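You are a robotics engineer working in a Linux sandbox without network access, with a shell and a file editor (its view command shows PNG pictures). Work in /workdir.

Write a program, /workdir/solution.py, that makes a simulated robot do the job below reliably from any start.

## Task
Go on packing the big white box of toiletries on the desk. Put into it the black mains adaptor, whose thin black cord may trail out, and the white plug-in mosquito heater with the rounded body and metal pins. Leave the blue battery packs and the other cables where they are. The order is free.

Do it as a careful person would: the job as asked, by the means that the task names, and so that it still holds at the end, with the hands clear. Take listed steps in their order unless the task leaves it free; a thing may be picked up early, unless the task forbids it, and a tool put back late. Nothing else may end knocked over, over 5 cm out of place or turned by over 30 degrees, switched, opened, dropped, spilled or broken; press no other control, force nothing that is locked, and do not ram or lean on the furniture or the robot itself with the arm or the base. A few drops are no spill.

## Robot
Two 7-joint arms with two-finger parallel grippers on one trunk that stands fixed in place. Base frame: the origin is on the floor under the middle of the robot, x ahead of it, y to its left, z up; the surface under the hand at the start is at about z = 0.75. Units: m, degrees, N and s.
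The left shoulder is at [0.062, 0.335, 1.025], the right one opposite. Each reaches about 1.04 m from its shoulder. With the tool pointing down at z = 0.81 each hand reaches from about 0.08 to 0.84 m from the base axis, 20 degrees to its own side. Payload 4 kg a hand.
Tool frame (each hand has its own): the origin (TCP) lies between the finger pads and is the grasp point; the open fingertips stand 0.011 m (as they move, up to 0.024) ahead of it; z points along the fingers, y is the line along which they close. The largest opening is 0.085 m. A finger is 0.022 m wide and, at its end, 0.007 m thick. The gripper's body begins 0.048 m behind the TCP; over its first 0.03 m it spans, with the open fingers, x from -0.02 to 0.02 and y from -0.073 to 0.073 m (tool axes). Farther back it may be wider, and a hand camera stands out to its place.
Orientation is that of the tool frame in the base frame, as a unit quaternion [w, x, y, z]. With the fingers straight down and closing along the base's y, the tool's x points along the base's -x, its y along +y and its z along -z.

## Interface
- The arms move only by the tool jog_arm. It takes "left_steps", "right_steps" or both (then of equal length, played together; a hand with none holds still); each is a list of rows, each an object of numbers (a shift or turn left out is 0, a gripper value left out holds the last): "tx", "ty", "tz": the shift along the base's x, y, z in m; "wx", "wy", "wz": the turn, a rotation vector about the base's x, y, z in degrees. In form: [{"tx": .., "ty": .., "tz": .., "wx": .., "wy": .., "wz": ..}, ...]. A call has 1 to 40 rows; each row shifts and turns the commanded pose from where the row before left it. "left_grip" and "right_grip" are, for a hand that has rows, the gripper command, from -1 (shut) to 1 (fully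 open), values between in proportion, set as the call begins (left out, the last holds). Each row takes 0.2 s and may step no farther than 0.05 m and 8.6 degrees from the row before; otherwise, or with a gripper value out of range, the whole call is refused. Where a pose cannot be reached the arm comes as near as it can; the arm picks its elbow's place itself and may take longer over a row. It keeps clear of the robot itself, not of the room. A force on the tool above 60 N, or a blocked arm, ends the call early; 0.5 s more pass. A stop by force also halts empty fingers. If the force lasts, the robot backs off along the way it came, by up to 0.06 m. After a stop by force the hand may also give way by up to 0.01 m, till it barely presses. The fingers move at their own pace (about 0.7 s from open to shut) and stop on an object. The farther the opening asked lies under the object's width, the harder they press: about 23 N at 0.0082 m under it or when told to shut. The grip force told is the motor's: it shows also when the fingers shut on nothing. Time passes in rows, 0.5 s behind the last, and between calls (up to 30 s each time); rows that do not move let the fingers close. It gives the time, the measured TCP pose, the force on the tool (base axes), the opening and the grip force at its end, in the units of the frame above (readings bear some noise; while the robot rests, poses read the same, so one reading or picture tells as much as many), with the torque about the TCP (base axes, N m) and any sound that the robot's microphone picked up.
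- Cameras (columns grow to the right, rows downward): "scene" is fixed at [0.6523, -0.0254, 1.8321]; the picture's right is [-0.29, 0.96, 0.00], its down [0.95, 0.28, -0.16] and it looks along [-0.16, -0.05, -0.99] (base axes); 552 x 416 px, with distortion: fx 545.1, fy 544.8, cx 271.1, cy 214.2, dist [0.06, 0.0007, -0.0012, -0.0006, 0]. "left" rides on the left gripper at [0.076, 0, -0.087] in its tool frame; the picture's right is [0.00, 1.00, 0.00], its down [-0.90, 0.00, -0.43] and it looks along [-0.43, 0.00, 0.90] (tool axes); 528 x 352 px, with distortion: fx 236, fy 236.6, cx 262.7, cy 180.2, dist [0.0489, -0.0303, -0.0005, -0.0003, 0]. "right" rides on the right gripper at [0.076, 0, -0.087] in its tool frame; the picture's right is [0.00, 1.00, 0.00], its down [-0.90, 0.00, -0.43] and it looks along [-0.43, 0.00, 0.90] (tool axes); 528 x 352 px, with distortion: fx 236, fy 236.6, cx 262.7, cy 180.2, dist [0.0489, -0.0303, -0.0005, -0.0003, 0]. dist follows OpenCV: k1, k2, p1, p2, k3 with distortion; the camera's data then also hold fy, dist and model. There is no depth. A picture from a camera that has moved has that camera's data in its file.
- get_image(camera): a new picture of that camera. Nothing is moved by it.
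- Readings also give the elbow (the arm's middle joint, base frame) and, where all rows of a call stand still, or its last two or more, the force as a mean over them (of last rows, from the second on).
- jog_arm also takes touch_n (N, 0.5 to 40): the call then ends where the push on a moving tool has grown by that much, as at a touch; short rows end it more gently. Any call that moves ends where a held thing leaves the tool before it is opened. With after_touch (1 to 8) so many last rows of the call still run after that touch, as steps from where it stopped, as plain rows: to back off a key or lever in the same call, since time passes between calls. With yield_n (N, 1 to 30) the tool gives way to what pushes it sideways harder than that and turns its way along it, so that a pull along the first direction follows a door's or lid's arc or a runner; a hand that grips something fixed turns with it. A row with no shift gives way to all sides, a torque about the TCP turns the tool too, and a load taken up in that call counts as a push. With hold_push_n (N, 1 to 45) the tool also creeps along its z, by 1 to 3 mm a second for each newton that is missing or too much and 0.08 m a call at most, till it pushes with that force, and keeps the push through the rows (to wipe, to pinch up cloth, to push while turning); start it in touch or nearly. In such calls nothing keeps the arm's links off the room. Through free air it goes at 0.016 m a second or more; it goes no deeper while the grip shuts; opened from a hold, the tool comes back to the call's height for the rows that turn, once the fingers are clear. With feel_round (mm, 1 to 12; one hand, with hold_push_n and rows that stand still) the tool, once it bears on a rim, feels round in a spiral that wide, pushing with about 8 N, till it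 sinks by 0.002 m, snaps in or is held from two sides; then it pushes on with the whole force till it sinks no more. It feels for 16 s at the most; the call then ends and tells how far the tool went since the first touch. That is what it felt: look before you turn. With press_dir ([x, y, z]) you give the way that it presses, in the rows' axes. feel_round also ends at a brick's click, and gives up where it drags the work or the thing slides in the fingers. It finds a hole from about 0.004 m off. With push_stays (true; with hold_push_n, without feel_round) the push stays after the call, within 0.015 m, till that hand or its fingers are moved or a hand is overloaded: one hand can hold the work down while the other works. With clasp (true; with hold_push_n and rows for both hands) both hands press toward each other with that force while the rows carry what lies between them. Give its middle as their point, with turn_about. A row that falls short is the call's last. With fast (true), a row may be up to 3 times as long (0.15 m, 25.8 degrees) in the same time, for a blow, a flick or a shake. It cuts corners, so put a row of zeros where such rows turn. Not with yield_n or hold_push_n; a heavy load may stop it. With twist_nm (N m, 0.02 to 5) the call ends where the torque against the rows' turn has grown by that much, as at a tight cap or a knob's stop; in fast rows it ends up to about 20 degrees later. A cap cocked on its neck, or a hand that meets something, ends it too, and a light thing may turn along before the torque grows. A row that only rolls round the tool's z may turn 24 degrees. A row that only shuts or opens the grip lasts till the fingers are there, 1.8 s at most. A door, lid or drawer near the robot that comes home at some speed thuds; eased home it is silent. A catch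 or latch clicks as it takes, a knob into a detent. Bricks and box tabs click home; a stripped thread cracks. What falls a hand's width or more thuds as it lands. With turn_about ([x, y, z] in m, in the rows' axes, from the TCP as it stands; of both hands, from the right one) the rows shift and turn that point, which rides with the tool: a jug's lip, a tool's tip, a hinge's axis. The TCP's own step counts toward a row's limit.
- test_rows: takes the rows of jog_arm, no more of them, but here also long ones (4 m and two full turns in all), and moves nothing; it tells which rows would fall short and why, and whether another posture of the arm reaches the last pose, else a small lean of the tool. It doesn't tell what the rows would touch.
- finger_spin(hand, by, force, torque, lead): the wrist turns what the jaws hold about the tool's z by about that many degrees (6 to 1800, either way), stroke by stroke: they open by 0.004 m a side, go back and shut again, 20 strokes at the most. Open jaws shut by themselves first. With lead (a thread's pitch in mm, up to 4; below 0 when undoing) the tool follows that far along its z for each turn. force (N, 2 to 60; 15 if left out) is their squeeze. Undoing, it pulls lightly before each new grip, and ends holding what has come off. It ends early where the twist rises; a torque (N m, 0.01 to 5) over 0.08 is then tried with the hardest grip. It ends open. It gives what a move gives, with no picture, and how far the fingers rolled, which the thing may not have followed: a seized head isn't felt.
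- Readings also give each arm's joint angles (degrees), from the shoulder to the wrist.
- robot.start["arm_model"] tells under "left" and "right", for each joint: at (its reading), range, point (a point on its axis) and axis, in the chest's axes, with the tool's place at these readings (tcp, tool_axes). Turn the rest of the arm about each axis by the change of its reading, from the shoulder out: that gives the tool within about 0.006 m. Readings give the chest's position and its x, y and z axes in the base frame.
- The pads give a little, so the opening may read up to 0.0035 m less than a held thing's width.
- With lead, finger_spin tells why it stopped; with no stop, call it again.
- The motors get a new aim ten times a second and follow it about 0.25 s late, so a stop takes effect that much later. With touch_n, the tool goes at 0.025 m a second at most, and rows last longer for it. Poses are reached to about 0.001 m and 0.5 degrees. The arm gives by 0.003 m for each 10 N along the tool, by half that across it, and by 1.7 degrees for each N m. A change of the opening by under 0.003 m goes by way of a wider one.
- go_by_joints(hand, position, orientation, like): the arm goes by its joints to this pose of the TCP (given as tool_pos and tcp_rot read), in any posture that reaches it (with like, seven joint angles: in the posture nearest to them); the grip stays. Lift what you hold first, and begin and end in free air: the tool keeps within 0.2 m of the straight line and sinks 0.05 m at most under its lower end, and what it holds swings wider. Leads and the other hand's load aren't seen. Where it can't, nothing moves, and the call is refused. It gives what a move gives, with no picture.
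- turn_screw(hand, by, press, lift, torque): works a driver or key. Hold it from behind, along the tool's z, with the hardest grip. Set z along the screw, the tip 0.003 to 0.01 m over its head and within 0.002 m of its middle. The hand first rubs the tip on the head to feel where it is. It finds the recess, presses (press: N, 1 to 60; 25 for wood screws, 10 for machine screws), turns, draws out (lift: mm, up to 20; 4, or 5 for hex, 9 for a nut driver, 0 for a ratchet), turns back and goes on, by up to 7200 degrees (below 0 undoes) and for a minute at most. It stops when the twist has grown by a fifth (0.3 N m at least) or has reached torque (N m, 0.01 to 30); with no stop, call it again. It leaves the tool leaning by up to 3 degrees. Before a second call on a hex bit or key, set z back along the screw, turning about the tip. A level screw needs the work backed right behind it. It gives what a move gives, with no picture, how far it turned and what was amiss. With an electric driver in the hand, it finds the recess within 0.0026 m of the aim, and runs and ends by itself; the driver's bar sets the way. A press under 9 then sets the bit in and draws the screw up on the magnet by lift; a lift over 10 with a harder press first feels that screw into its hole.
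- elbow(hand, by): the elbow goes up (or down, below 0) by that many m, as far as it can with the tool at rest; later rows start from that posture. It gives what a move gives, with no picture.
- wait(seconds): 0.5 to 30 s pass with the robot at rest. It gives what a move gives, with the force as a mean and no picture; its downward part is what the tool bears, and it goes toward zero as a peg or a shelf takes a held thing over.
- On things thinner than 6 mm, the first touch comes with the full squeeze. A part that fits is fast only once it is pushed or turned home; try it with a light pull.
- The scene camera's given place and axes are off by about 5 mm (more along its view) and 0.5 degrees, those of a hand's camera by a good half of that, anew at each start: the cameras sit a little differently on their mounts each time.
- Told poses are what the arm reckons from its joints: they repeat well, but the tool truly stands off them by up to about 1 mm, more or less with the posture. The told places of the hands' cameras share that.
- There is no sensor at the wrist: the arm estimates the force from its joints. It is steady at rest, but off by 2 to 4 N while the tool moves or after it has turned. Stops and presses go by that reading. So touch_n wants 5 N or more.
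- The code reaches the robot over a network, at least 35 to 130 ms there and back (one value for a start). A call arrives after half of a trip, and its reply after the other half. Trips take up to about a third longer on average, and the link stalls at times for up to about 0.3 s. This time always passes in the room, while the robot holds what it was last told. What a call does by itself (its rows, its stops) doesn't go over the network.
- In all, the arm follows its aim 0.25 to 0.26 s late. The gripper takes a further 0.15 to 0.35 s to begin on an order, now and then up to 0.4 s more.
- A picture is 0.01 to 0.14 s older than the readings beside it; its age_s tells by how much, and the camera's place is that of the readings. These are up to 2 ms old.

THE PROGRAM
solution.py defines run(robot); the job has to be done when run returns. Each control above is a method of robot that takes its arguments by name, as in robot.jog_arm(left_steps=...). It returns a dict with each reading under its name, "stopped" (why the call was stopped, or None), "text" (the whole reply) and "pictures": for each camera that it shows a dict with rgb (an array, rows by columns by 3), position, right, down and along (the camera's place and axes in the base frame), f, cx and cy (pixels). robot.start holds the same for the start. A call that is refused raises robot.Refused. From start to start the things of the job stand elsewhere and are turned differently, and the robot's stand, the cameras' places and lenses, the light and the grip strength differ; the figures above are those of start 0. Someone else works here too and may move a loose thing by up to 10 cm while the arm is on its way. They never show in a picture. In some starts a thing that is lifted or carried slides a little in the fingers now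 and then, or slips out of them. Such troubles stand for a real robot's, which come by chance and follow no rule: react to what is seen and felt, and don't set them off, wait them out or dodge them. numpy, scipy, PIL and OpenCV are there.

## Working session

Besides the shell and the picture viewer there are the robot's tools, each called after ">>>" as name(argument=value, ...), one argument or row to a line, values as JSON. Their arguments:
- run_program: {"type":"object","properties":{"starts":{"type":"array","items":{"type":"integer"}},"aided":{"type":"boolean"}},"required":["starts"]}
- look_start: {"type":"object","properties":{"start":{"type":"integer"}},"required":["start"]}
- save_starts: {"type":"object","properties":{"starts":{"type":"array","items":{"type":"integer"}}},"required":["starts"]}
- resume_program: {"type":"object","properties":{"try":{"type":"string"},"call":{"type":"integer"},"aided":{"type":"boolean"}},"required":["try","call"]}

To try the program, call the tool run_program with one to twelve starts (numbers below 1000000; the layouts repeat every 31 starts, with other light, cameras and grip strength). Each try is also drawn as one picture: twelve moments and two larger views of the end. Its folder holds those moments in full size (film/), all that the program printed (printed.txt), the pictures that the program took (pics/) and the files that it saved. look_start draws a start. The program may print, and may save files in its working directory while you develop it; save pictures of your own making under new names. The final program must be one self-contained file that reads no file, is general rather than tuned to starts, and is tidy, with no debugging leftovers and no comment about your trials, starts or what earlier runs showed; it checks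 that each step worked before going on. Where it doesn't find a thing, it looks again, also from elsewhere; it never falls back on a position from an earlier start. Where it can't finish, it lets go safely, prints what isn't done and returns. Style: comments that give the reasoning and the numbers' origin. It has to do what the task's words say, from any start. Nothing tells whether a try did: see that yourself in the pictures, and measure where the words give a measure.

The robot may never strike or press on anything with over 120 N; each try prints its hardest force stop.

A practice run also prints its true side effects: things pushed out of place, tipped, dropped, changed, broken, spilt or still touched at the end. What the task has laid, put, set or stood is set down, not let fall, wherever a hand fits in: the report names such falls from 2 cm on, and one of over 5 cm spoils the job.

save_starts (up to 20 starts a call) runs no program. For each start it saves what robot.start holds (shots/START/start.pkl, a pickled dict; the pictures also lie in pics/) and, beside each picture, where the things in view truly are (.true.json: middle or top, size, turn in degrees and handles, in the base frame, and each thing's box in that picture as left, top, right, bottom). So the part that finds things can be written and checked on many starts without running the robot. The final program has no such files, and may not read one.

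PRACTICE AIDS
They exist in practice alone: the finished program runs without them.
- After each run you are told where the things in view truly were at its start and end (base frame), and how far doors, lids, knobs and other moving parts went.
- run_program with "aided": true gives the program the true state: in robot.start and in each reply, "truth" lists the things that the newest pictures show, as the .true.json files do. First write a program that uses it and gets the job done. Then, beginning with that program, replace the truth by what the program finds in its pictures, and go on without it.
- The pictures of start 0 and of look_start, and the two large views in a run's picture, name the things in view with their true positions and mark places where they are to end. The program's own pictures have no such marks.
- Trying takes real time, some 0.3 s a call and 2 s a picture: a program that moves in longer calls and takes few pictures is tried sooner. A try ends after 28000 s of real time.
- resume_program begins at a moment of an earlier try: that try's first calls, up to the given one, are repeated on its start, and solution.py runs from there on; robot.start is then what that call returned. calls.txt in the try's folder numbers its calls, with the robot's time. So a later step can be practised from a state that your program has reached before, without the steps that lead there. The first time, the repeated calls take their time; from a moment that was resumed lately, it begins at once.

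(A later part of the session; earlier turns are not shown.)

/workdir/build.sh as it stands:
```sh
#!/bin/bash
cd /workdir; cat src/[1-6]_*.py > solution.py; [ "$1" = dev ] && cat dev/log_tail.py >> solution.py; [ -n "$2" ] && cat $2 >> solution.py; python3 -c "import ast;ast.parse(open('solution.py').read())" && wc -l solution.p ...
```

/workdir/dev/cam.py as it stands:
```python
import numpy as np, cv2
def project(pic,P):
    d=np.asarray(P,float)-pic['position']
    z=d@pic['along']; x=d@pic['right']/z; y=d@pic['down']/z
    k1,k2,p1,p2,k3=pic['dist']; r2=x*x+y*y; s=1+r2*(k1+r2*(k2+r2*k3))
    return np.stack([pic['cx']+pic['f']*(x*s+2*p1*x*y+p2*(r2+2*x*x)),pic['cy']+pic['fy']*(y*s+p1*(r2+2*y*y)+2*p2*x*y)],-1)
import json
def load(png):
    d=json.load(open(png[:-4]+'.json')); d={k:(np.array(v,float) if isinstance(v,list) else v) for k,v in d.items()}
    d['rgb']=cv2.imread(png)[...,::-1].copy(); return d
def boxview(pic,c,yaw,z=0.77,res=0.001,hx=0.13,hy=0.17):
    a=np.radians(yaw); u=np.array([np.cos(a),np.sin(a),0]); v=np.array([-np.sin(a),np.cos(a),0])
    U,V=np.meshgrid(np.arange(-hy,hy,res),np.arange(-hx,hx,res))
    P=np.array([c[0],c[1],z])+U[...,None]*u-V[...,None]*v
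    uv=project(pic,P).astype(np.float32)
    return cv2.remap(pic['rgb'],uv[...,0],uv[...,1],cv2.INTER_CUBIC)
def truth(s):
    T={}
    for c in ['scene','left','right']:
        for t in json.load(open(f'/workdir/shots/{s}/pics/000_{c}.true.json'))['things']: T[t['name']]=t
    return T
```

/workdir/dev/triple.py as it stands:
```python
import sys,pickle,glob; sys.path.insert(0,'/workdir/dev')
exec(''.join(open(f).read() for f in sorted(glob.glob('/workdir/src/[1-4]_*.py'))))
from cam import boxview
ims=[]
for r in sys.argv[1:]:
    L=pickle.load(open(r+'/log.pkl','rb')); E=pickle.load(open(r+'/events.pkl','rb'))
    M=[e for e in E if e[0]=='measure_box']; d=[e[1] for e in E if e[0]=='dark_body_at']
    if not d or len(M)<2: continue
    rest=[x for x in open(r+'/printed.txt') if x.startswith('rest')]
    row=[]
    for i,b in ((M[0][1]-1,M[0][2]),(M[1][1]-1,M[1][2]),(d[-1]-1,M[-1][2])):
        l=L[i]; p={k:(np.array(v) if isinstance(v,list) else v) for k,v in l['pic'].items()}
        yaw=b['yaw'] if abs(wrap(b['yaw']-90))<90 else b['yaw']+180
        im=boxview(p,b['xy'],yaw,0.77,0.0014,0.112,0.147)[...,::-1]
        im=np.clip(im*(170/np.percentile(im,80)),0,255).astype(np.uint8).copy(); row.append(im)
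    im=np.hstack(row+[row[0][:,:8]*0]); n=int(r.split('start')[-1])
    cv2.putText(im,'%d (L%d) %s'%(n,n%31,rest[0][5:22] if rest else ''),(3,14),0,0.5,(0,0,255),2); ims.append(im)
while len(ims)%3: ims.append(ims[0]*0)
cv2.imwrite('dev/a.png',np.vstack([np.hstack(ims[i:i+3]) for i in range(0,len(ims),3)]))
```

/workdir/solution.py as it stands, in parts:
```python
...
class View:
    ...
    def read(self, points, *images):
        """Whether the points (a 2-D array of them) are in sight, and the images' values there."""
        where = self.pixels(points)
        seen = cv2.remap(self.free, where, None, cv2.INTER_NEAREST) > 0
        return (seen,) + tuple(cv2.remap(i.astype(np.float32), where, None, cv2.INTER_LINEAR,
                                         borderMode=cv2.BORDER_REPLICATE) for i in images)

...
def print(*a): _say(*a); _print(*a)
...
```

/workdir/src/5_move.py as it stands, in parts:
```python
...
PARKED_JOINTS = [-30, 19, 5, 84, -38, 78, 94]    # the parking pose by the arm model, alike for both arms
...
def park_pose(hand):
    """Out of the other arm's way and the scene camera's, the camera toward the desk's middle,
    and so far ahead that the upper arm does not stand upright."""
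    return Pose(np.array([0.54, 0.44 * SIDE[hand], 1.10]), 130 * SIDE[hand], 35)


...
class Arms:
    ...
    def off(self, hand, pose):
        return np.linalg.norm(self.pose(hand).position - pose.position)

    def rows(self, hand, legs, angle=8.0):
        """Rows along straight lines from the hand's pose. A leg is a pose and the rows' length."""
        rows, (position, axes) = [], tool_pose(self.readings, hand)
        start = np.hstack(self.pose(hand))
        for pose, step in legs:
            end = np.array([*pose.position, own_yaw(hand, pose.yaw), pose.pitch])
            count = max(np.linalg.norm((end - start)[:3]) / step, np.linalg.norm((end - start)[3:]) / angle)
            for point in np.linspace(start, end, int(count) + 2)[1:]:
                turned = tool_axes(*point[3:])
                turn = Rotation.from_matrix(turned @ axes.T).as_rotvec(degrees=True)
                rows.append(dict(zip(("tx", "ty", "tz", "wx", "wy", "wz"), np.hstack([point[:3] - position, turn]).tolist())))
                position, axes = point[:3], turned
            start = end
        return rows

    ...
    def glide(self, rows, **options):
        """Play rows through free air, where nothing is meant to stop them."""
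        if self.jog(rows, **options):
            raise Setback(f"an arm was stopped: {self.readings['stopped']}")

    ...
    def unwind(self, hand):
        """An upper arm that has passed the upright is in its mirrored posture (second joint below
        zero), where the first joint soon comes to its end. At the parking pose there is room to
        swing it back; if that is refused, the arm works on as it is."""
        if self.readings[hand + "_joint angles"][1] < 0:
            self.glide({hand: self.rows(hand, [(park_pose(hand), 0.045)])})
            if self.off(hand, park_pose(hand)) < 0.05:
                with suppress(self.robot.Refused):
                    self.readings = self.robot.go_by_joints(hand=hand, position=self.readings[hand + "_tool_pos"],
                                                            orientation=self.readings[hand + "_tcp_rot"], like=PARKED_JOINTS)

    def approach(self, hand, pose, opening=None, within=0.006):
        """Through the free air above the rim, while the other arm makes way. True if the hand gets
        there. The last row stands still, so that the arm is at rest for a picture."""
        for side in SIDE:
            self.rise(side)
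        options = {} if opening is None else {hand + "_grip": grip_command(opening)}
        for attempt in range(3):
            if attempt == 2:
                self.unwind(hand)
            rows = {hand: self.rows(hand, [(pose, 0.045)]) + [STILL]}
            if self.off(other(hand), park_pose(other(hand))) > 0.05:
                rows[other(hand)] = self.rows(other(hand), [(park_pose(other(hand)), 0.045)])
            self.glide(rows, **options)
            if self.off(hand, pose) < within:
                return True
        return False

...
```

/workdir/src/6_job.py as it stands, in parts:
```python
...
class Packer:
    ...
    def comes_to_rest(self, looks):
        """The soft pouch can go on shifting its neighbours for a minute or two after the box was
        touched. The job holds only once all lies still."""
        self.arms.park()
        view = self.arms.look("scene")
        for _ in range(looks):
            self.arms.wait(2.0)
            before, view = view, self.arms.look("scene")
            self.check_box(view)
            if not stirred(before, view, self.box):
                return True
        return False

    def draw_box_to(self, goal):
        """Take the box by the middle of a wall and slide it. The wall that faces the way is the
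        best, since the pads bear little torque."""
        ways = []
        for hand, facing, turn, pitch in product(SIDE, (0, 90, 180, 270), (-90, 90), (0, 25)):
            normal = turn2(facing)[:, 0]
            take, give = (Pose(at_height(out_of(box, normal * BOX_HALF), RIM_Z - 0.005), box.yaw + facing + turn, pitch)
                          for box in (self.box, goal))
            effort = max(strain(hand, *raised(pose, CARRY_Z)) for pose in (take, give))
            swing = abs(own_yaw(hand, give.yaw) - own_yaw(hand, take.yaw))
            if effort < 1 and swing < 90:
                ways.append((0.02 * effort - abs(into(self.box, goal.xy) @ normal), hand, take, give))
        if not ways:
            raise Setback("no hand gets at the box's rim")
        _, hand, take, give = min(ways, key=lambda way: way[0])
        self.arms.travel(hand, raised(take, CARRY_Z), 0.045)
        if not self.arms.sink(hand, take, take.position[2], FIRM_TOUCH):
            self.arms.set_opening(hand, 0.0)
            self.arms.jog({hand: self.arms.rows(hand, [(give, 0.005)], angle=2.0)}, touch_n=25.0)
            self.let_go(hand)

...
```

View /workdir/dev/a.png

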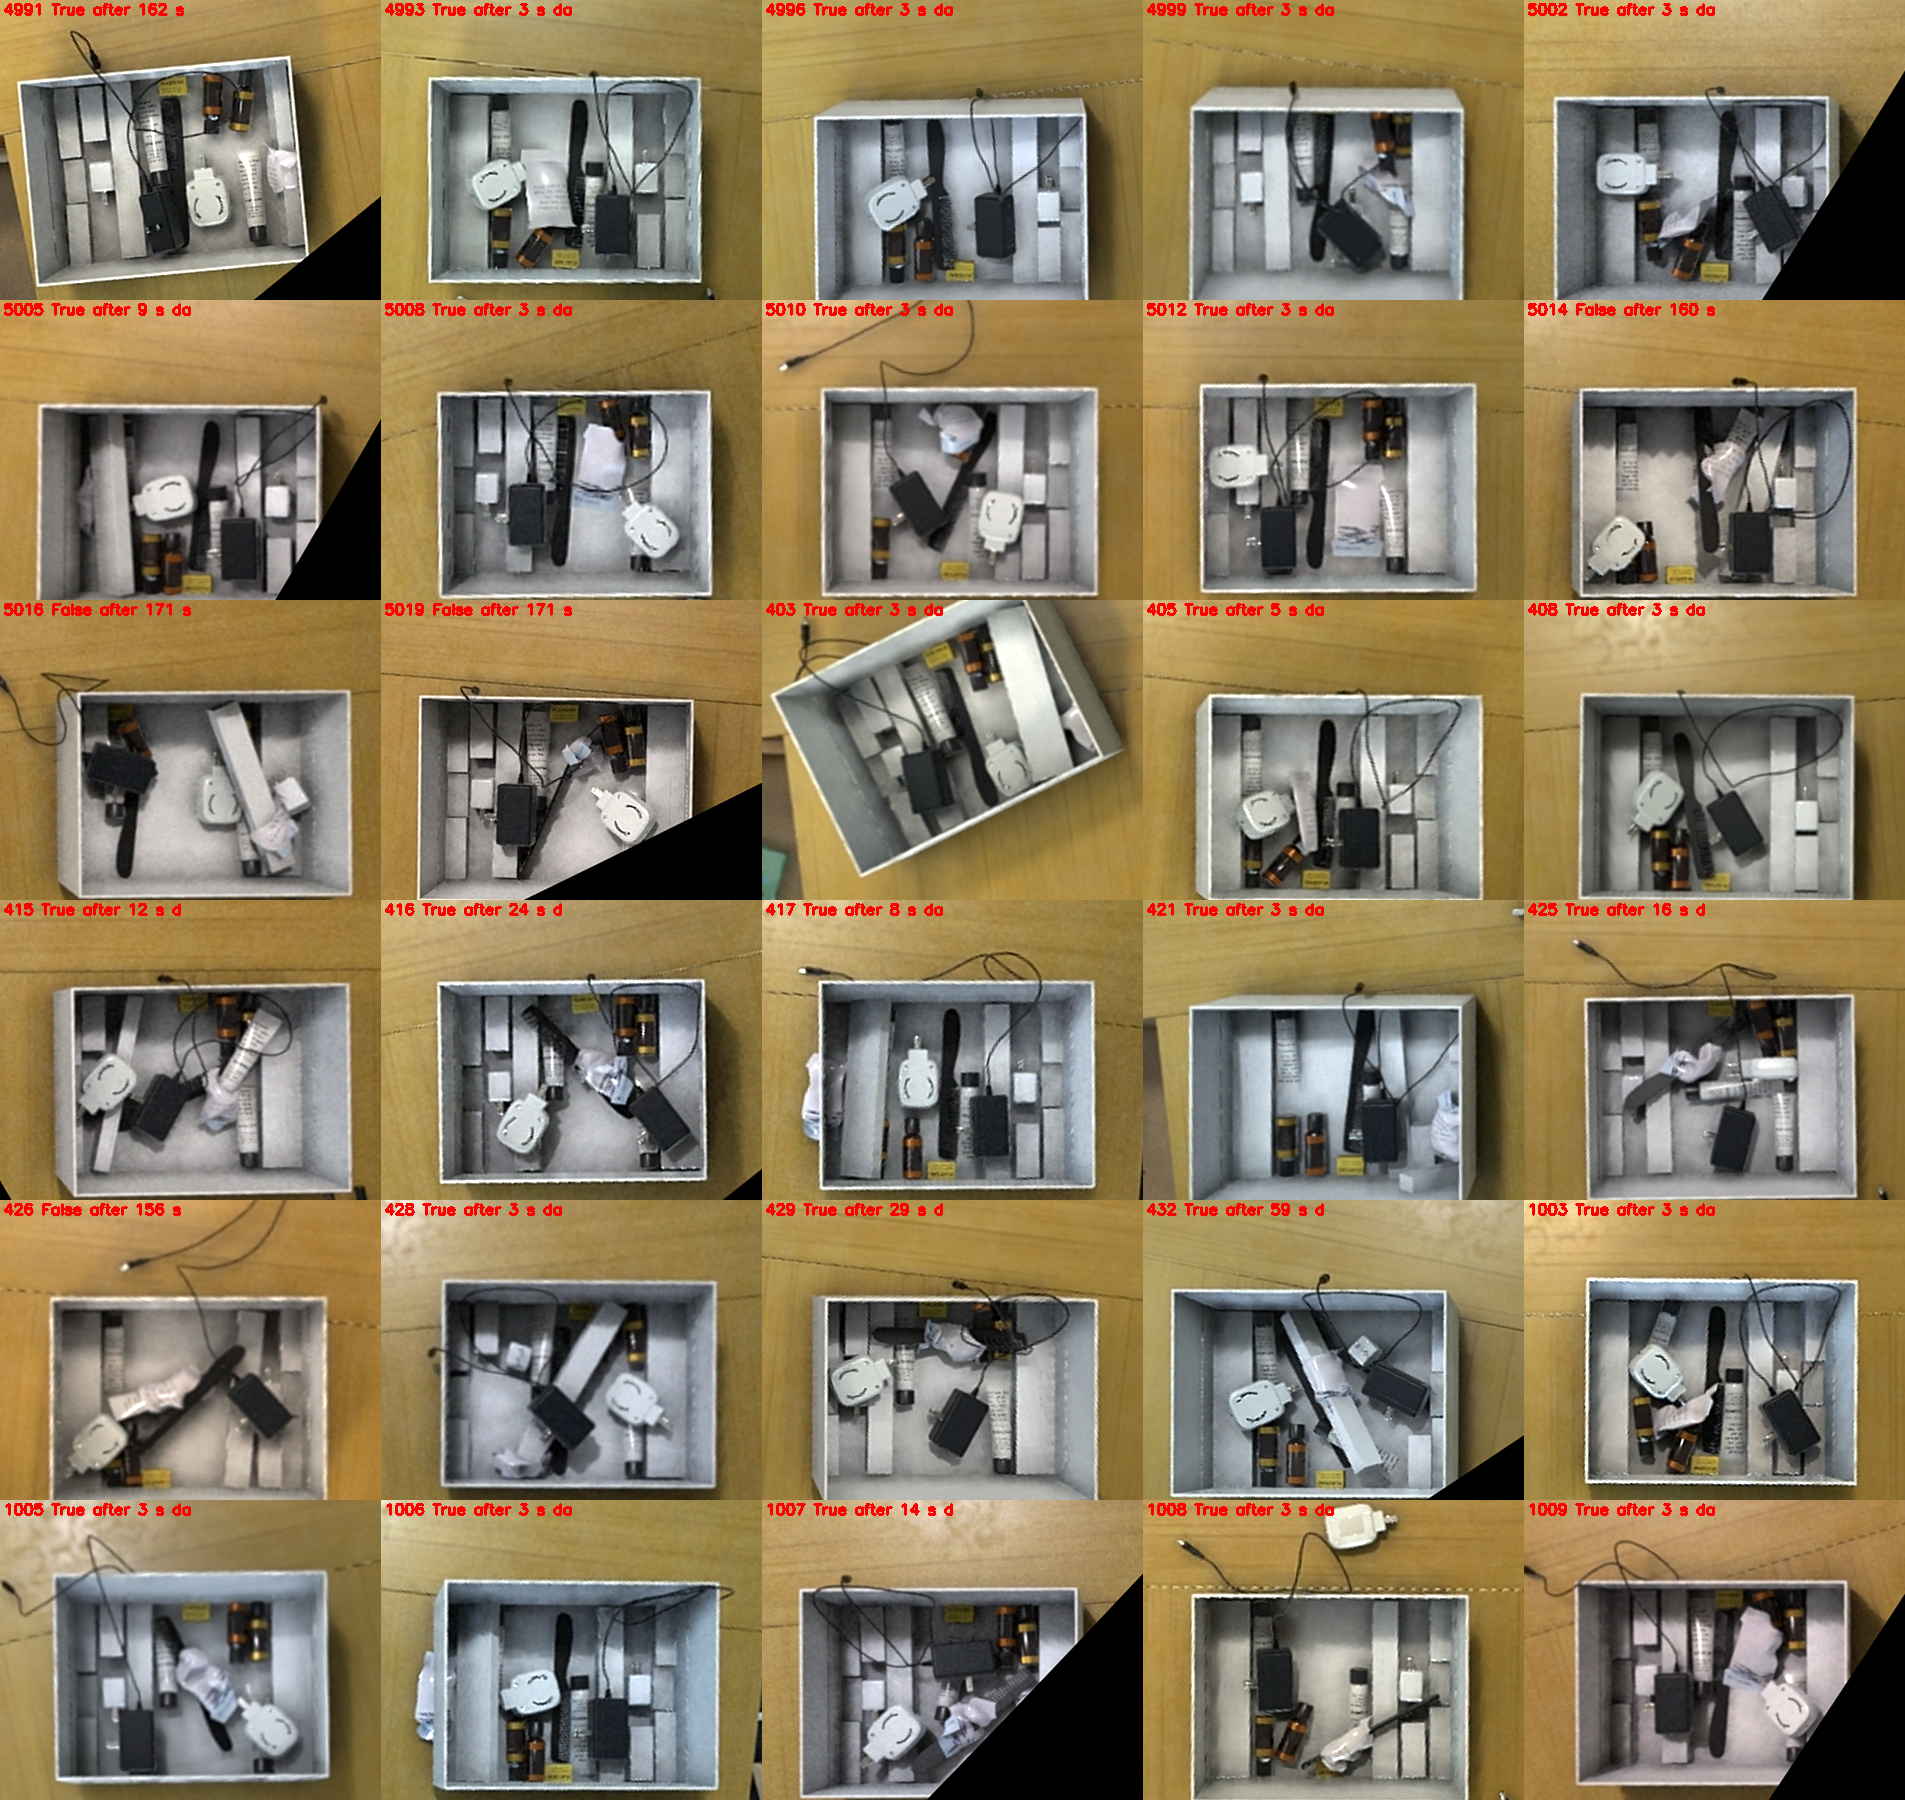

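```bash
cd /workdir && python3 dev/triple.py runs/027_* runs/018_* runs/022_start100[2-79] runs/023_start1002 2>&1 | tail -3
```

```text
(no output)
```

View /workdir/dev/a.png

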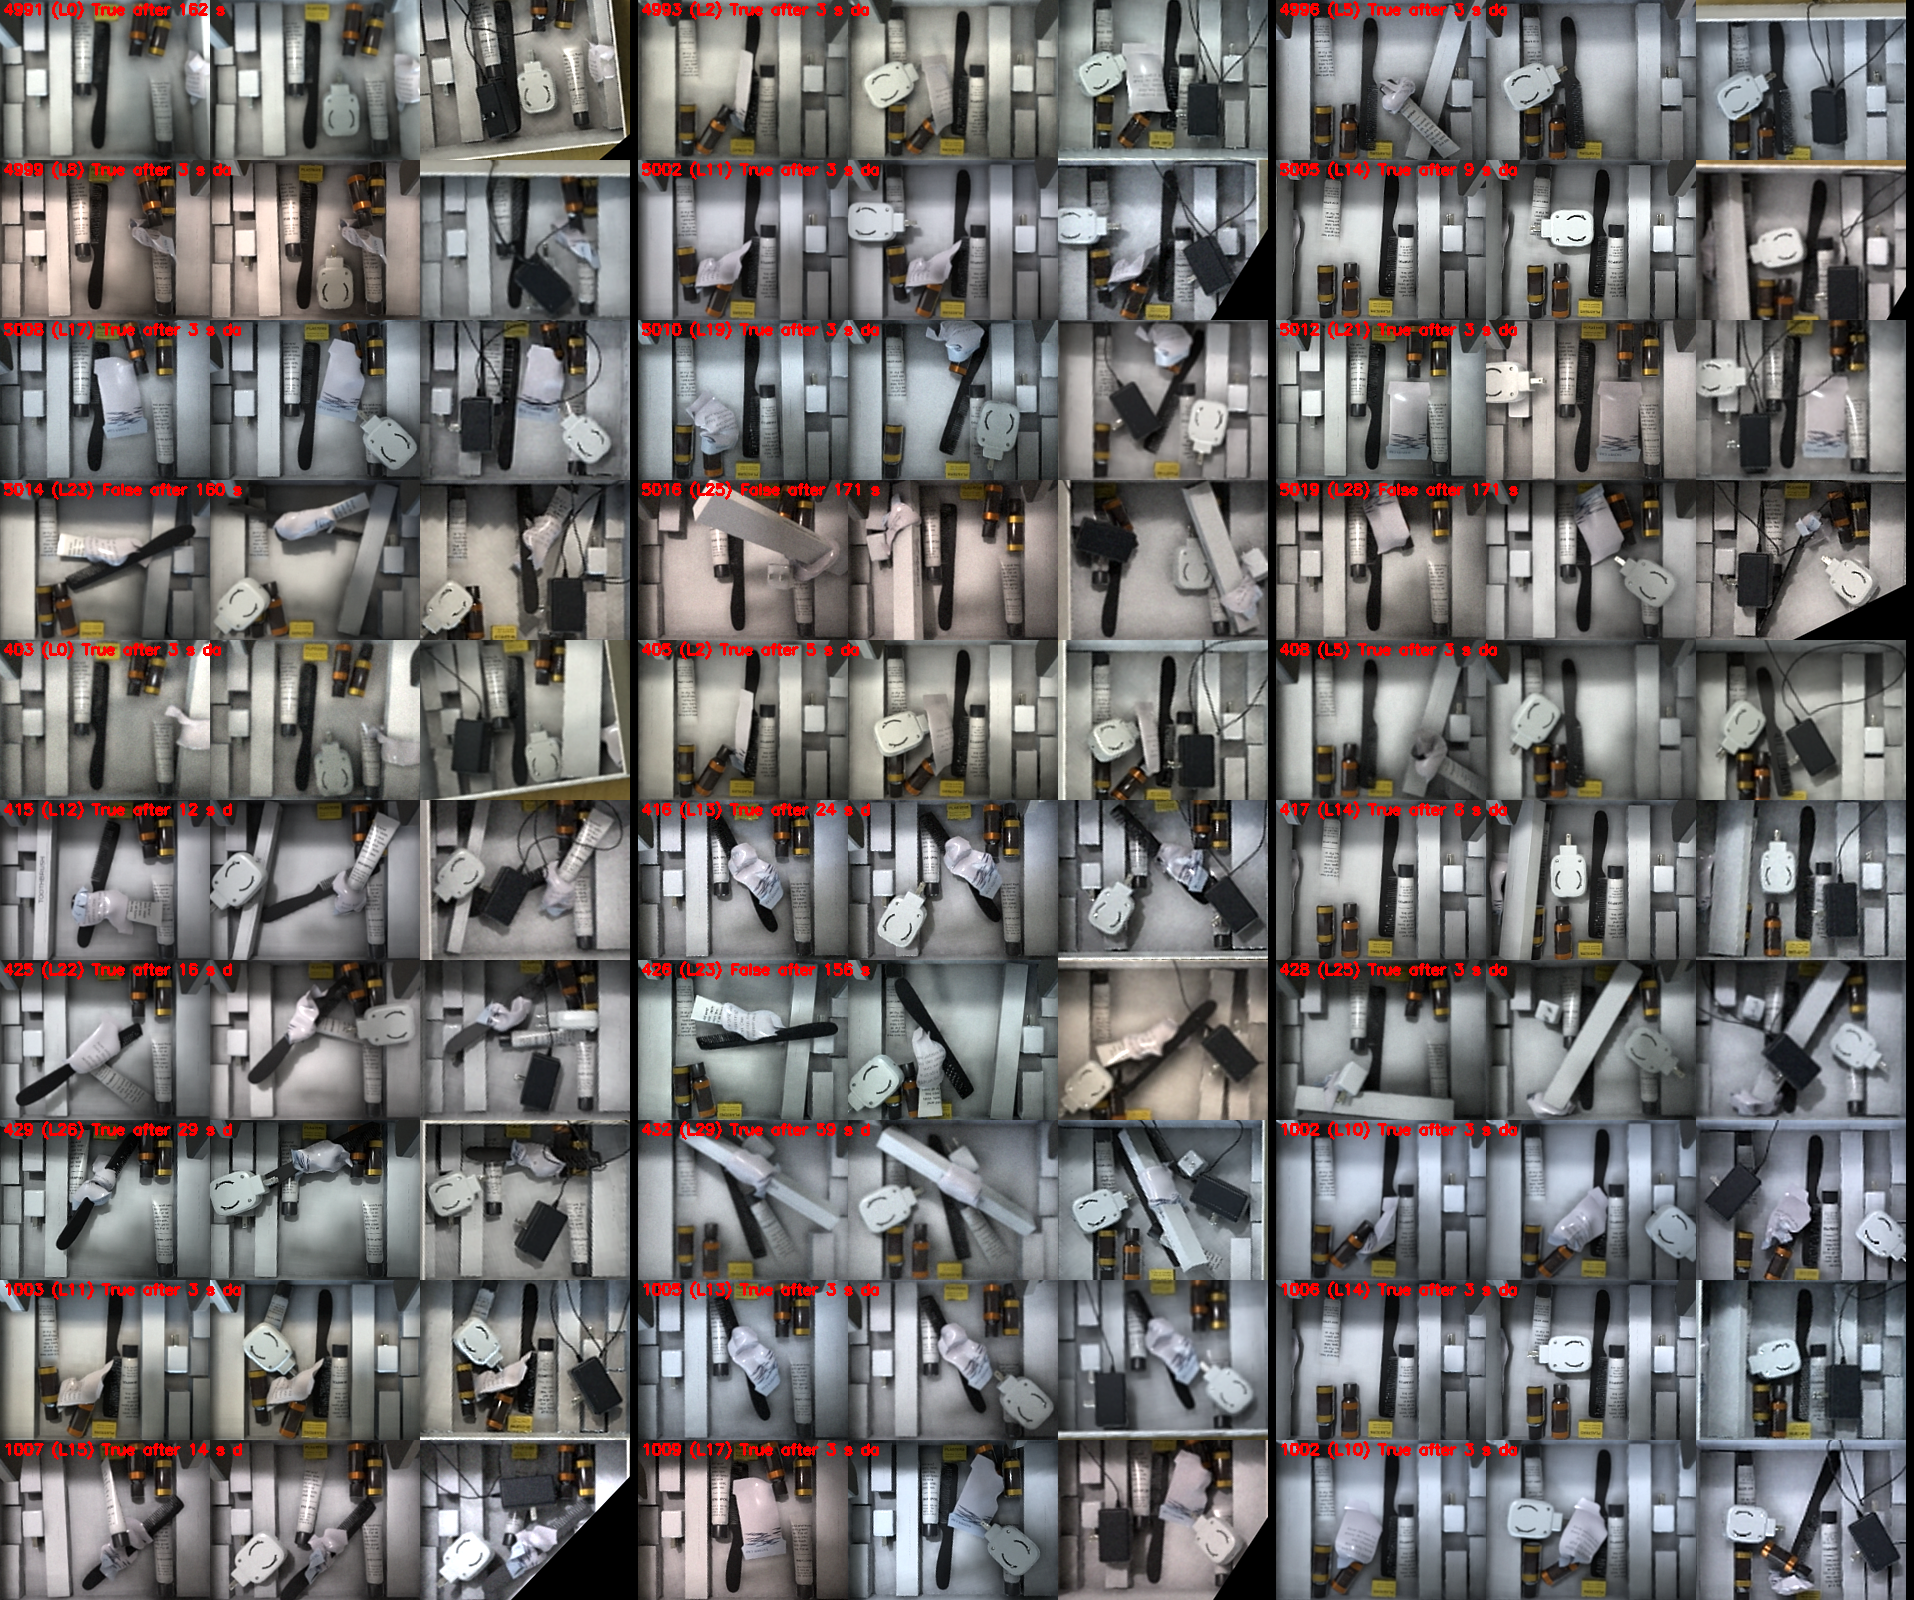

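```bash
cd /workdir && grep -H "Setback\|not seen\|Not done" runs/0*/printed.txt | cut -c1-170 | grep -v "02[346]_start10\|022_start1001\|022_start1008" | tail -40; grep -l "left the tool" runs/0*/log.txt runs/0*/printed.txt 2>/dev/null
```

```text
runs/007_start11/printed.txt:Setback with the mosquito heater: no hand gets at the mosquito heater.
runs/007_start11/printed.txt:Setback with the mosquito heater: no hand gets at the mosquito heater.
runs/007_start11/printed.txt:Setback with the mosquito heater: no hand gets at the mosquito heater.
runs/007_start11/printed.txt:Setback with the mosquito heater: no hand gets at the mosquito heater.
runs/007_start11/printed.txt:Setback with the mosquito heater: no hand gets at the mosquito heater.
runs/007_start11/printed.txt:Setback with the mosquito heater: no hand gets at the mosquito heater.
runs/007_start11/printed.txt:Not done: the mosquito heater is not known to be in the box.
runs/012_start100009/printed.txt:Setback with the mains adaptor: the left arm stopped in row 3 (left hand): the held thing left the tool; the commanded pose is now the me
runs/018_start421/printed.txt:Setback with the mosquito heater: the mosquito heater is not where it was seen.
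runs/018_start421/printed.txt:Setback with the mosquito heater: the mosquito heater is not where it was seen.
runs/018_start421/printed.txt:Setback with the mosquito heater: the mosquito heater is not where it was seen.
runs/018_start421/printed.txt:Setback with the mosquito heater: the mosquito heater is not where it was seen.
runs/018_start421/printed.txt:Setback with the mosquito heater: the mosquito heater is not where it was seen.
runs/018_start421/printed.txt:Setback with the mosquito heater: the mosquito heater is not where it was seen.
runs/018_start421/printed.txt:Not done: the mosquito heater is not known to be in the box.
runs/018_start426/printed.txt:Not done: things in the box are still shifting.
runs/022_start1002/printed.txt:Setback with the mains adaptor: the fingers did not close on the mains adaptor's body.
runs/022_start1002/printed.txt:Setback with the mains adaptor: the fingers did not close on the mains adaptor's body.
runs/022_start1002/printed.txt:Setback with the mains adaptor: it slipped out of the fingers.
runs/022_start1003/printed.txt:Setback with the mosquito heater: it slipped out of the fingers.
runs/022_start1004/printed.txt:Setback with the mains adaptor: it slipped out of the fingers.
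runs/022_start1005/printed.txt:Setback with the mosquito heater: the mosquito heater is not where it was seen.
runs/022_start1009/printed.txt:Setback with the mains adaptor: it slipped out of the fingers.
runs/022_start428/printed.txt:Setback with the mosquito heater: the left arm does not get to its pose.
runs/022_start428/printed.txt:Not done: things in the box are still shifting.
runs/023_start428/printed.txt:Setback with the mains adaptor: the left arm does not get to its pose.
runs/023_start428/printed.txt:Setback with the mains adaptor: the left arm does not get to its pose.
runs/027_start5014/printed.txt:Not done: things in the box are still shifting.
runs/027_start5016/printed.txt:Not done: things in the box are still shifting.
runs/027_start5019/printed.txt:Not done: no hand gets at the box's rim.
runs/012_start100009/log.txt
runs/023_start428/log.txt
runs/027_start4993/log.txt
runs/012_start100009/printed.txt
```

```bash
cd /workdir && for r in 027_start4993 023_start428 012_start100009; do echo == $r; grep -v "pic \|\* box\|ranked\|stirred" runs/$r/log.txt | grep -B4 -A7 "left the tool" | cut -c1-190; done
```

```text
== 027_start4993
 * see_again Thing(mains adaptor L0 [ 0.518 -0.134] -150 s=0.89)
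     83.2 l 26 sink<go_down_to<pick_up                [ 0.4964 -0.1468  0.8242] y210 p25 w0.0664 g0 F[-1.7, -1.5, 0.9] 
 * see_again Thing(mains adaptor L0 [ 0.518 -0.134] -150 s=0.78)
     86.0 l 10 sink<go_down_to<pick_up                [ 0.4958 -0.1472  0.78  ] y210 p25 w0.0664 g0 F[1.4, 1.2, -0.5] 
     88.1 l  1 set_opening<pick_up<try_packing        [ 0.4955 -0.147   0.7802] y210 p25 w0.0428 g23 F[2.1, 1.3, -1.5] stopped in row 1 (left hand): the held thing left the tool; 
     90.3 l  8 glide<rise<pick_up                     [ 0.4956 -0.147   0.9397] y210 p25 w0.0428 g23 F[-0.1, 2.1, -3.0] 
 * pick_up [Thing(mains adaptor L0 [ 0.518 -0.134] -150 s=0.78), Plan(1.35 Grip(left t0 p25 aside 0.000 open 0.066 c=0.00) Place([ 0.06  -0.051] 90 h=0.018 c=1.35))]
 * can_follow True
     93.1 l 10 glide<approach<travel                  [0.7663 0.0938 0.9403] y186 p25 w0.0428 g23 F[0.8, -0.1, -3.6] 
     99.3 l 27 sink<land<put_in                       [0.766  0.0901 0.8124] y186 p25 w0.0428 g23 F[-0.4, -0.2, 1.9] 
    101.7 l 18 sink<land<put_in                       [0.7673 0.0903 0.8029] y186 p25 w0.0428 g22 F[0.3, 0.1, 0.0] stopped in row 10 (left hand): the held thing left the tool;
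    103.1 l  1 set_opening<let_go<put_in              [0.7672 0.0903 0.8028] y186 p25 w0.0548 g0 F[0.2, -0.4, -1.9] 
    105.1 l  7 glide<rise<let_go                      [0.7669 0.0904 0.9395] y186 p25 w0.0548 g0 F[-0.1, -0.1, -1.5] 
 * put_in Place([ 0.06  -0.051] 90 h=0.018 c=1.35)
    108.1 l 11 glide<approach<travel                  [0.5396 0.4406 1.101 ] y130 p35 w0.0548 g0 F[1.6, 0.6, -1.5] 
 * dark_body_at True
The mains adaptor lies in the box.
== 023_start428
 * see_again Thing(mains adaptor L0 [ 0.514 -0.087] -150 s=0.89)
    117.7 r 25 sink<go_down_to<pick_up                [ 0.4914 -0.1001  0.8249] y-150 p25 w0.0664 g0 F[1.0, -1.2, 1.4] 
 * see_again Thing(mains adaptor L0 [ 0.514 -0.087] -150 s=0.76)
    120.7 r 11 sink<go_down_to<pick_up                [ 0.4917 -0.0994  0.7786] y-150 p25 w0.0664 g0 F[0.1, -0.5, -0.9] 
    122.5 r  1 set_opening<pick_up<_pu                [ 0.4918 -0.0994  0.7791] y-150 p25 w0.0424 g30 F[1.0, 0.4, -1.4] stopped in row 1 (right hand): the held thing left the tool;
    124.7 r  8 rise<pick_up<_pu                       [ 0.4913 -0.1     0.9409] y-150 p25 w0.0424 g30 F[-1.5, 1.0, -1.3] 
 * pick_up [Thing(mains adaptor L0 [ 0.514 -0.087] -150 s=0.76), Plan(12.80 Grip(right t0 p25 aside 0.000 open 0.066 c=0.00) Place([ 0.06  -0.003] 135 h=0.032 c=12.80))]
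 * can_follow True
    127.3 r  9 travel<put_in<_p                       [0.6968 0.1822 0.9386] y-141 p25 w0.0428 g31 F[-0.2, -0.8, -0.5] 
    128.5 r 24 sink<land<put_in                       [0.6962 0.1797 0.9392] y-141 p25 w0.0428 g31 F[-1.1, 0.5, -1.7] stopped in row 3 (right hand): the held thing left the tool;
    143.3 r 81 sink<land<put_in                       [0.6963 0.1794 0.8113] y-141 p26 w0.0428 g31 F[-1.0, 0.1, 0.4] stopped in row 28 (right hand): the force on the tool change
    144.4 r  1 set_opening<let_go<put_in              [0.696  0.1791 0.8109] y-141 p25 w0.0548 g0 F[-0.7, 1.4, -0.6] 
    146.4 r  7 rise<let_go<put_in                     [0.696  0.1786 0.9402] y-141 p25 w0.0548 g0 F[0.7, 2.5, -1.4] 
 * put_in Place([ 0.06  -0.003] 135 h=0.032 c=12.80)
    150.5 r 17 travel<park<try_packing                [ 0.3799 -0.44    1.1009] y-130 p35 w0.0548 g0 F[-0.2, -0.8, 1.0] 
 * dark_body_at True
The mains adaptor lies in the box.
== 012_start100009
     72.4 l 25 sink<go_down_to<pick_up                [ 0.4933 -0.0952  0.8247] y210 p25 w0.0663 g0 F[-0.9, -0.6, -1.9] 
 * see_again Thing(mains adaptor L0 [ 0.514 -0.085] -148 s=0.70)
     75.4 l 11 sink<go_down_to<pick_up                [ 0.4942 -0.0966  0.7798] y212 p25 w0.0663 g0 F[-0.5, -0.1, 2.4] 
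     77.1 l  1 set_opening<pick_up<try_packing        [ 0.4943 -0.0968  0.7801] y212 p25 w0.0429 g23 F[0.6, -0.9, 2.2] 
     78.1 l  8 rise<pick_up<try_packing               [ 0.4945 -0.0964  0.7842] y212 p25 w0.0429 g22 F[0.3, -1.1, 0.5] stopped in row 3 (left hand): the held thing left the tool; 
Setback with the mains adaptor: the left arm stopped in row 3 (left hand): the held thing left the tool; the commanded pose is now the measured one.
     79.3 l  1 set_opening<let_go<free_hands          [ 0.4943 -0.0966  0.7844] y212 p25 w0.0549 g0 F[0.0, 0.1, 1.4] 
     81.6 l  8 rise<let_go<free_hands                 [ 0.4947 -0.0958  0.94  ] y212 p25 w0.0549 g0 F[1.1, -1.5, 1.6] 
 * guess_thing Thing(mains adaptor L0 [ 0.508 -0.084] 210 s=0.58)
     86.5 r+13 travel<look_from_above<find_on_desk    [ 0.4843 -0.1064  0.9591] y-135 p25 w0.0853 g0 F[4.5, -3.3, -3.9] 
 * find_thing Thing(mains adaptor L0 [ 0.518 -0.086] -148 s=0.91)
     92.2 l+14 travel<choose<pick_up                  [ 0.5003 -0.0978  0.9382] y212 p25 w0.0655 g0 F[1.9, -1.5, 1.9] 
 * can_follow True
```

```bash
cd /workdir && python3 - <<'E'
p='src/6_job.py'; s=open(p).read()
s=s.replace('''        """The soft pouch can go on shifting its neighbours for a minute or two after the box was
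        touched. The job holds only once all lies still."""''','''        """Watch the box, with that many looks at most. The soft pouch can go on shifting its
        neighbours for a minute or two, and the job holds only once all lies still."""''')
s=s.replace('''        """Take the box by the middle of a wall and slide it. The wall that faces the way is the
        best, since the pads bear little torque."""''','''        """Take the box by the middle of a wall and slide it. The wall that faces the way is the
        best, since the pads bear little torque; leaning along the wall, the hand reaches farther."""''')
open(p,'w').write(s)
p='src/5_move.py'; s=open(p).read()
old=s[s.index('        if self.readings[hand + "_joint angles"][1] < 0:'):s.index('    def approach')]
s=s.replace(old,'''        if self.readings[hand + "_joint angles"][1] >= 0:
            return
        self.glide({hand: self.rows(hand, [(park_pose(hand), 0.045)])})
        if self.off(hand, park_pose(hand)) < 0.05:
            here = {"position": self.readings[hand + "_tool_pos"], "orientation": self.readings[hand + "_tcp_rot"]}
            with suppress(self.robot.Refused):
                self.readings = self.robot.go_by_joints(hand=hand, like=PARKED_JOINTS, **here)

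''')
open(p,'w').write(s)
E
./build.sh; cp -r src dev/src_v24; python3 -m pyflakes solution.py 2>&1 | head; awk 'length>122{print FILENAME": "FNR": "length}' solution.py; grep -n "open(\|pickle\|truth\|print(" solution.py; sed -n '/^class Arms/,/def sink/p' solution.py | tail -62; sed -n '/def comes_to_rest/,$p' solution.py; grep -c go_by_joints runs/027_*/calls.txt
```

```text
1163 solution.py
python3.13: No module named pyflakes
solution.py: 729: 126
1148:                    print(f"The {kind.name} lies in the box.")
1150:                print(f"The {kind.name} is not seen in the box.")
1152:                print(f"Setback with the {kind.name}: {setback}.")
1163:        print(f"Not done: {what}.")
            steps = {hand + "_steps": (own + [STILL] * count)[first:min(first + 40, count)] for hand, own in rows.items()}
            self.readings = self.robot.jog_arm(**steps, **options)
            if self.readings["stopped"]:
                break
        return self.readings["stopped"]

    def glide(self, rows, **options):
        """Play rows through free air, where nothing is meant to stop them."""
        if self.jog(rows, **options):
            raise Setback(f"an arm was stopped: {self.readings['stopped']}")

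    def can_follow(self, hand, poses):
        reply = self.robot.test_rows(**{hand + "_steps": self.rows(hand, [(pose, 0.3) for pose in poses], 45.0)})
        return not reply.get(hand + " hand would fall short")

    def rise(self, hand):
        """Straight up to above the rim, slowly over the first 0.02."""
        pose = self.pose(hand)
        if pose.position[2] < CARRY_Z - 0.01:
            legs = [(raised(pose, min(pose.position[2] + 0.02, CARRY_Z)), 0.008), (raised(pose, CARRY_Z), 0.03)]
            self.glide({hand: self.rows(hand, legs)})

    def unwind(self, hand):
        """An upper arm that has passed the upright is in its mirrored posture (second joint below
        zero), where the first joint soon comes to its end. At the parking pose there is room to
        swing it back; if that is refused, the arm works on as it is."""
        if self.readings[hand + "_joint angles"][1] >= 0:
            return
        self.glide({hand: self.rows(hand, [(park_pose(hand), 0.045)])})
        if self.off(hand, park_pose(hand)) < 0.05:
            here = {"position": self.readings[hand + "_tool_pos"], "orientation": self.readings[hand + "_tcp_rot"]}
            with suppress(self.robot.Refused):
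                self.readings = self.robot.go_by_joints(hand=hand, like=PARKED_JOINTS, **here)

    def approach(self, hand, pose, opening=None, within=0.006):
        """Through the free air above the rim, while the other arm makes way. True if the hand gets
        there. The last row stands still, so that the arm is at rest for a picture."""
        for side in SIDE:
            self.rise(side)
        options = {} if opening is None else {hand + "_grip": grip_command(opening)}
        for attempt in range(3):
            if attempt == 2:
                self.unwind(hand)
            rows = {hand: self.rows(hand, [(pose, 0.045)]) + [STILL]}
            if self.off(other(hand), park_pose(other(hand))) > 0.05:
                rows[other(hand)] = self.rows(other(hand), [(park_pose(other(hand)), 0.045)])
            self.glide(rows, **options)
            if self.off(hand, pose) < within:
                return True
        return False

    def travel(self, hand, pose, opening=None, within=0.006):
        if not self.approach(hand, pose, opening, within):
            raise Setback(f"the {hand} arm does not get to its pose")

    def park(self):
        for hand in SIDE:
            if self.off(hand, park_pose(hand)) > 0.05:
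                self.travel(hand, park_pose(hand), within=0.05)
            self.unwind(hand)

    def sink(self, hand, pose, z, force, step=0.005):
    def comes_to_rest(self, looks):
        """Watch the box, with that many looks at most. The soft pouch can go on shifting its
        neighbours for a minute or two, and the job holds only once all lies still."""
        self.arms.park()
        view = self.arms.look("scene")
        for _ in range(looks):
            self.arms.wait(2.0)
            before, view = view, self.arms.look("scene")
            self.check_box(view)
            if not stirred(before, view, self.box):
                return True
        return False

    def draw_box_to(self, goal):
        """Take the box by the middle of a wall and slide it. The wall that faces the way is the
        best, since the pads bear little torque; leaning along the wall, the hand reaches farther."""
        ways = []
        for hand, facing, turn, pitch in product(SIDE, (0, 90, 180, 270), (-90, 90), (0, 25)):
            normal = turn2(facing)[:, 0]
            take, give = (Pose(at_height(out_of(box, normal * BOX_HALF), RIM_Z - 0.005), box.yaw + facing + turn, pitch)
                          for box in (self.box, goal))
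            effort = max(strain(hand, *raised(pose, CARRY_Z)) for pose in (take, give))
            swing = abs(own_yaw(hand, give.yaw) - own_yaw(hand, take.yaw))
            if effort < 1 and swing < 90:
                ways.append((0.02 * effort - abs(into(self.box, goal.xy) @ normal), hand, take, give))
        if not ways:
            raise Setback("no hand gets at the box's rim")
        _, hand, take, give = min(ways, key=lambda way: way[0])
        self.arms.travel(hand, raised(take, CARRY_Z), 0.045)
        if not self.arms.sink(hand, take, take.position[2], FIRM_TOUCH):
            self.arms.set_opening(hand, 0.0)
            self.arms.jog({hand: self.arms.rows(hand, [(give, 0.005)], angle=2.0)}, touch_n=25.0)
            self.let_go(hand)

    def leave_in_order(self):
        """Wait until all lies still, with the box where it belongs: the pouch can walk it over
        the desk little by little."""
        home, still = self.home, self.comes_to_rest(45)
        for looks in (12, 4, 2):    # ever less time for it to wander off again
            if apart(home, self.box) > 0.8:
                self.draw_box_to(home)
                still = self.comes_to_rest(looks)
        if apart(home, self.box) > 1:
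            raise Setback("the box does not stay in its place")
        if not still:
            raise Setback("things in the box are still shifting")


def run(robot):
    packer, undone = Packer(robot), []
    # The heater first: the adaptor's cord sweeps over the desk and then lies across the rim.
    for kind in (HEATER, ADAPTOR):
        packer.tried.clear()
        for _ in range(TRIES):
            try:
                if packer.try_packing(kind):
                    print(f"The {kind.name} lies in the box.")
                    break
                print(f"The {kind.name} is not seen in the box.")
            except (Setback, robot.Refused) as setback:
                print(f"Setback with the {kind.name}: {setback}.")
        else:
            undone.append(f"the {kind.name} is not known to be in the box")
    try:
        packer.free_hands()
        packer.arms.park()
        if packer.box is not None:
            packer.leave_in_order()
    except (Setback, robot.Refused) as setback:
        undone.append(str(setback))
    for what in undone:
        print(f"Not done: {what}.")
runs/027_start4991/calls.txt:0
runs/027_start4993/calls.txt:0
runs/027_start4996/calls.txt:1
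runs/027_start4999/calls.txt:0
runs/027_start5002/calls.txt:0
runs/027_start5005/calls.txt:0
runs/027_start5008/calls.txt:0
runs/027_start5010/calls.txt:0
runs/027_start5012/calls.txt:0
runs/027_start5014/calls.txt:0
runs/027_start5016/calls.txt:0
runs/027_start5019/calls.txt:0
```

```bash
cd /workdir && sed -n 729p solution.py && python3 - <<'E'
p='src/5_move.py'; s=open(p).read()
s=s.replace('''                rows.append(dict(zip(("tx", "ty", "tz", "wx", "wy", "wz"), np.hstack([point[:3] - position, turn]).tolist())))
''','''                row = np.hstack([point[:3] - position, turn]).tolist()
                rows.append(dict(zip(("tx", "ty", "tz", "wx", "wy", "wz"), row)))
''')
open(p,'w').write(s)
import random
r=random.SystemRandom(); n=[r.randrange(10000,999999) for _ in range(11)]; print(n,[x%31 for x in n])
E
./build.sh; md5sum solution.py
```

```text
                rows.append(dict(zip(("tx", "ty", "tz", "wx", "wy", "wz"), np.hstack([point[:3] - position, turn]).tolist())))
[720519, 671388, 535598, 655560, 980567, 603805, 40361, 799734, 334924, 217747, 113701] [17, 21, 11, 3, 6, 18, 30, 27, 0, 3, 24]
1164 solution.py
64d0a80a29752a41d0a18743df768003  solution.py
```

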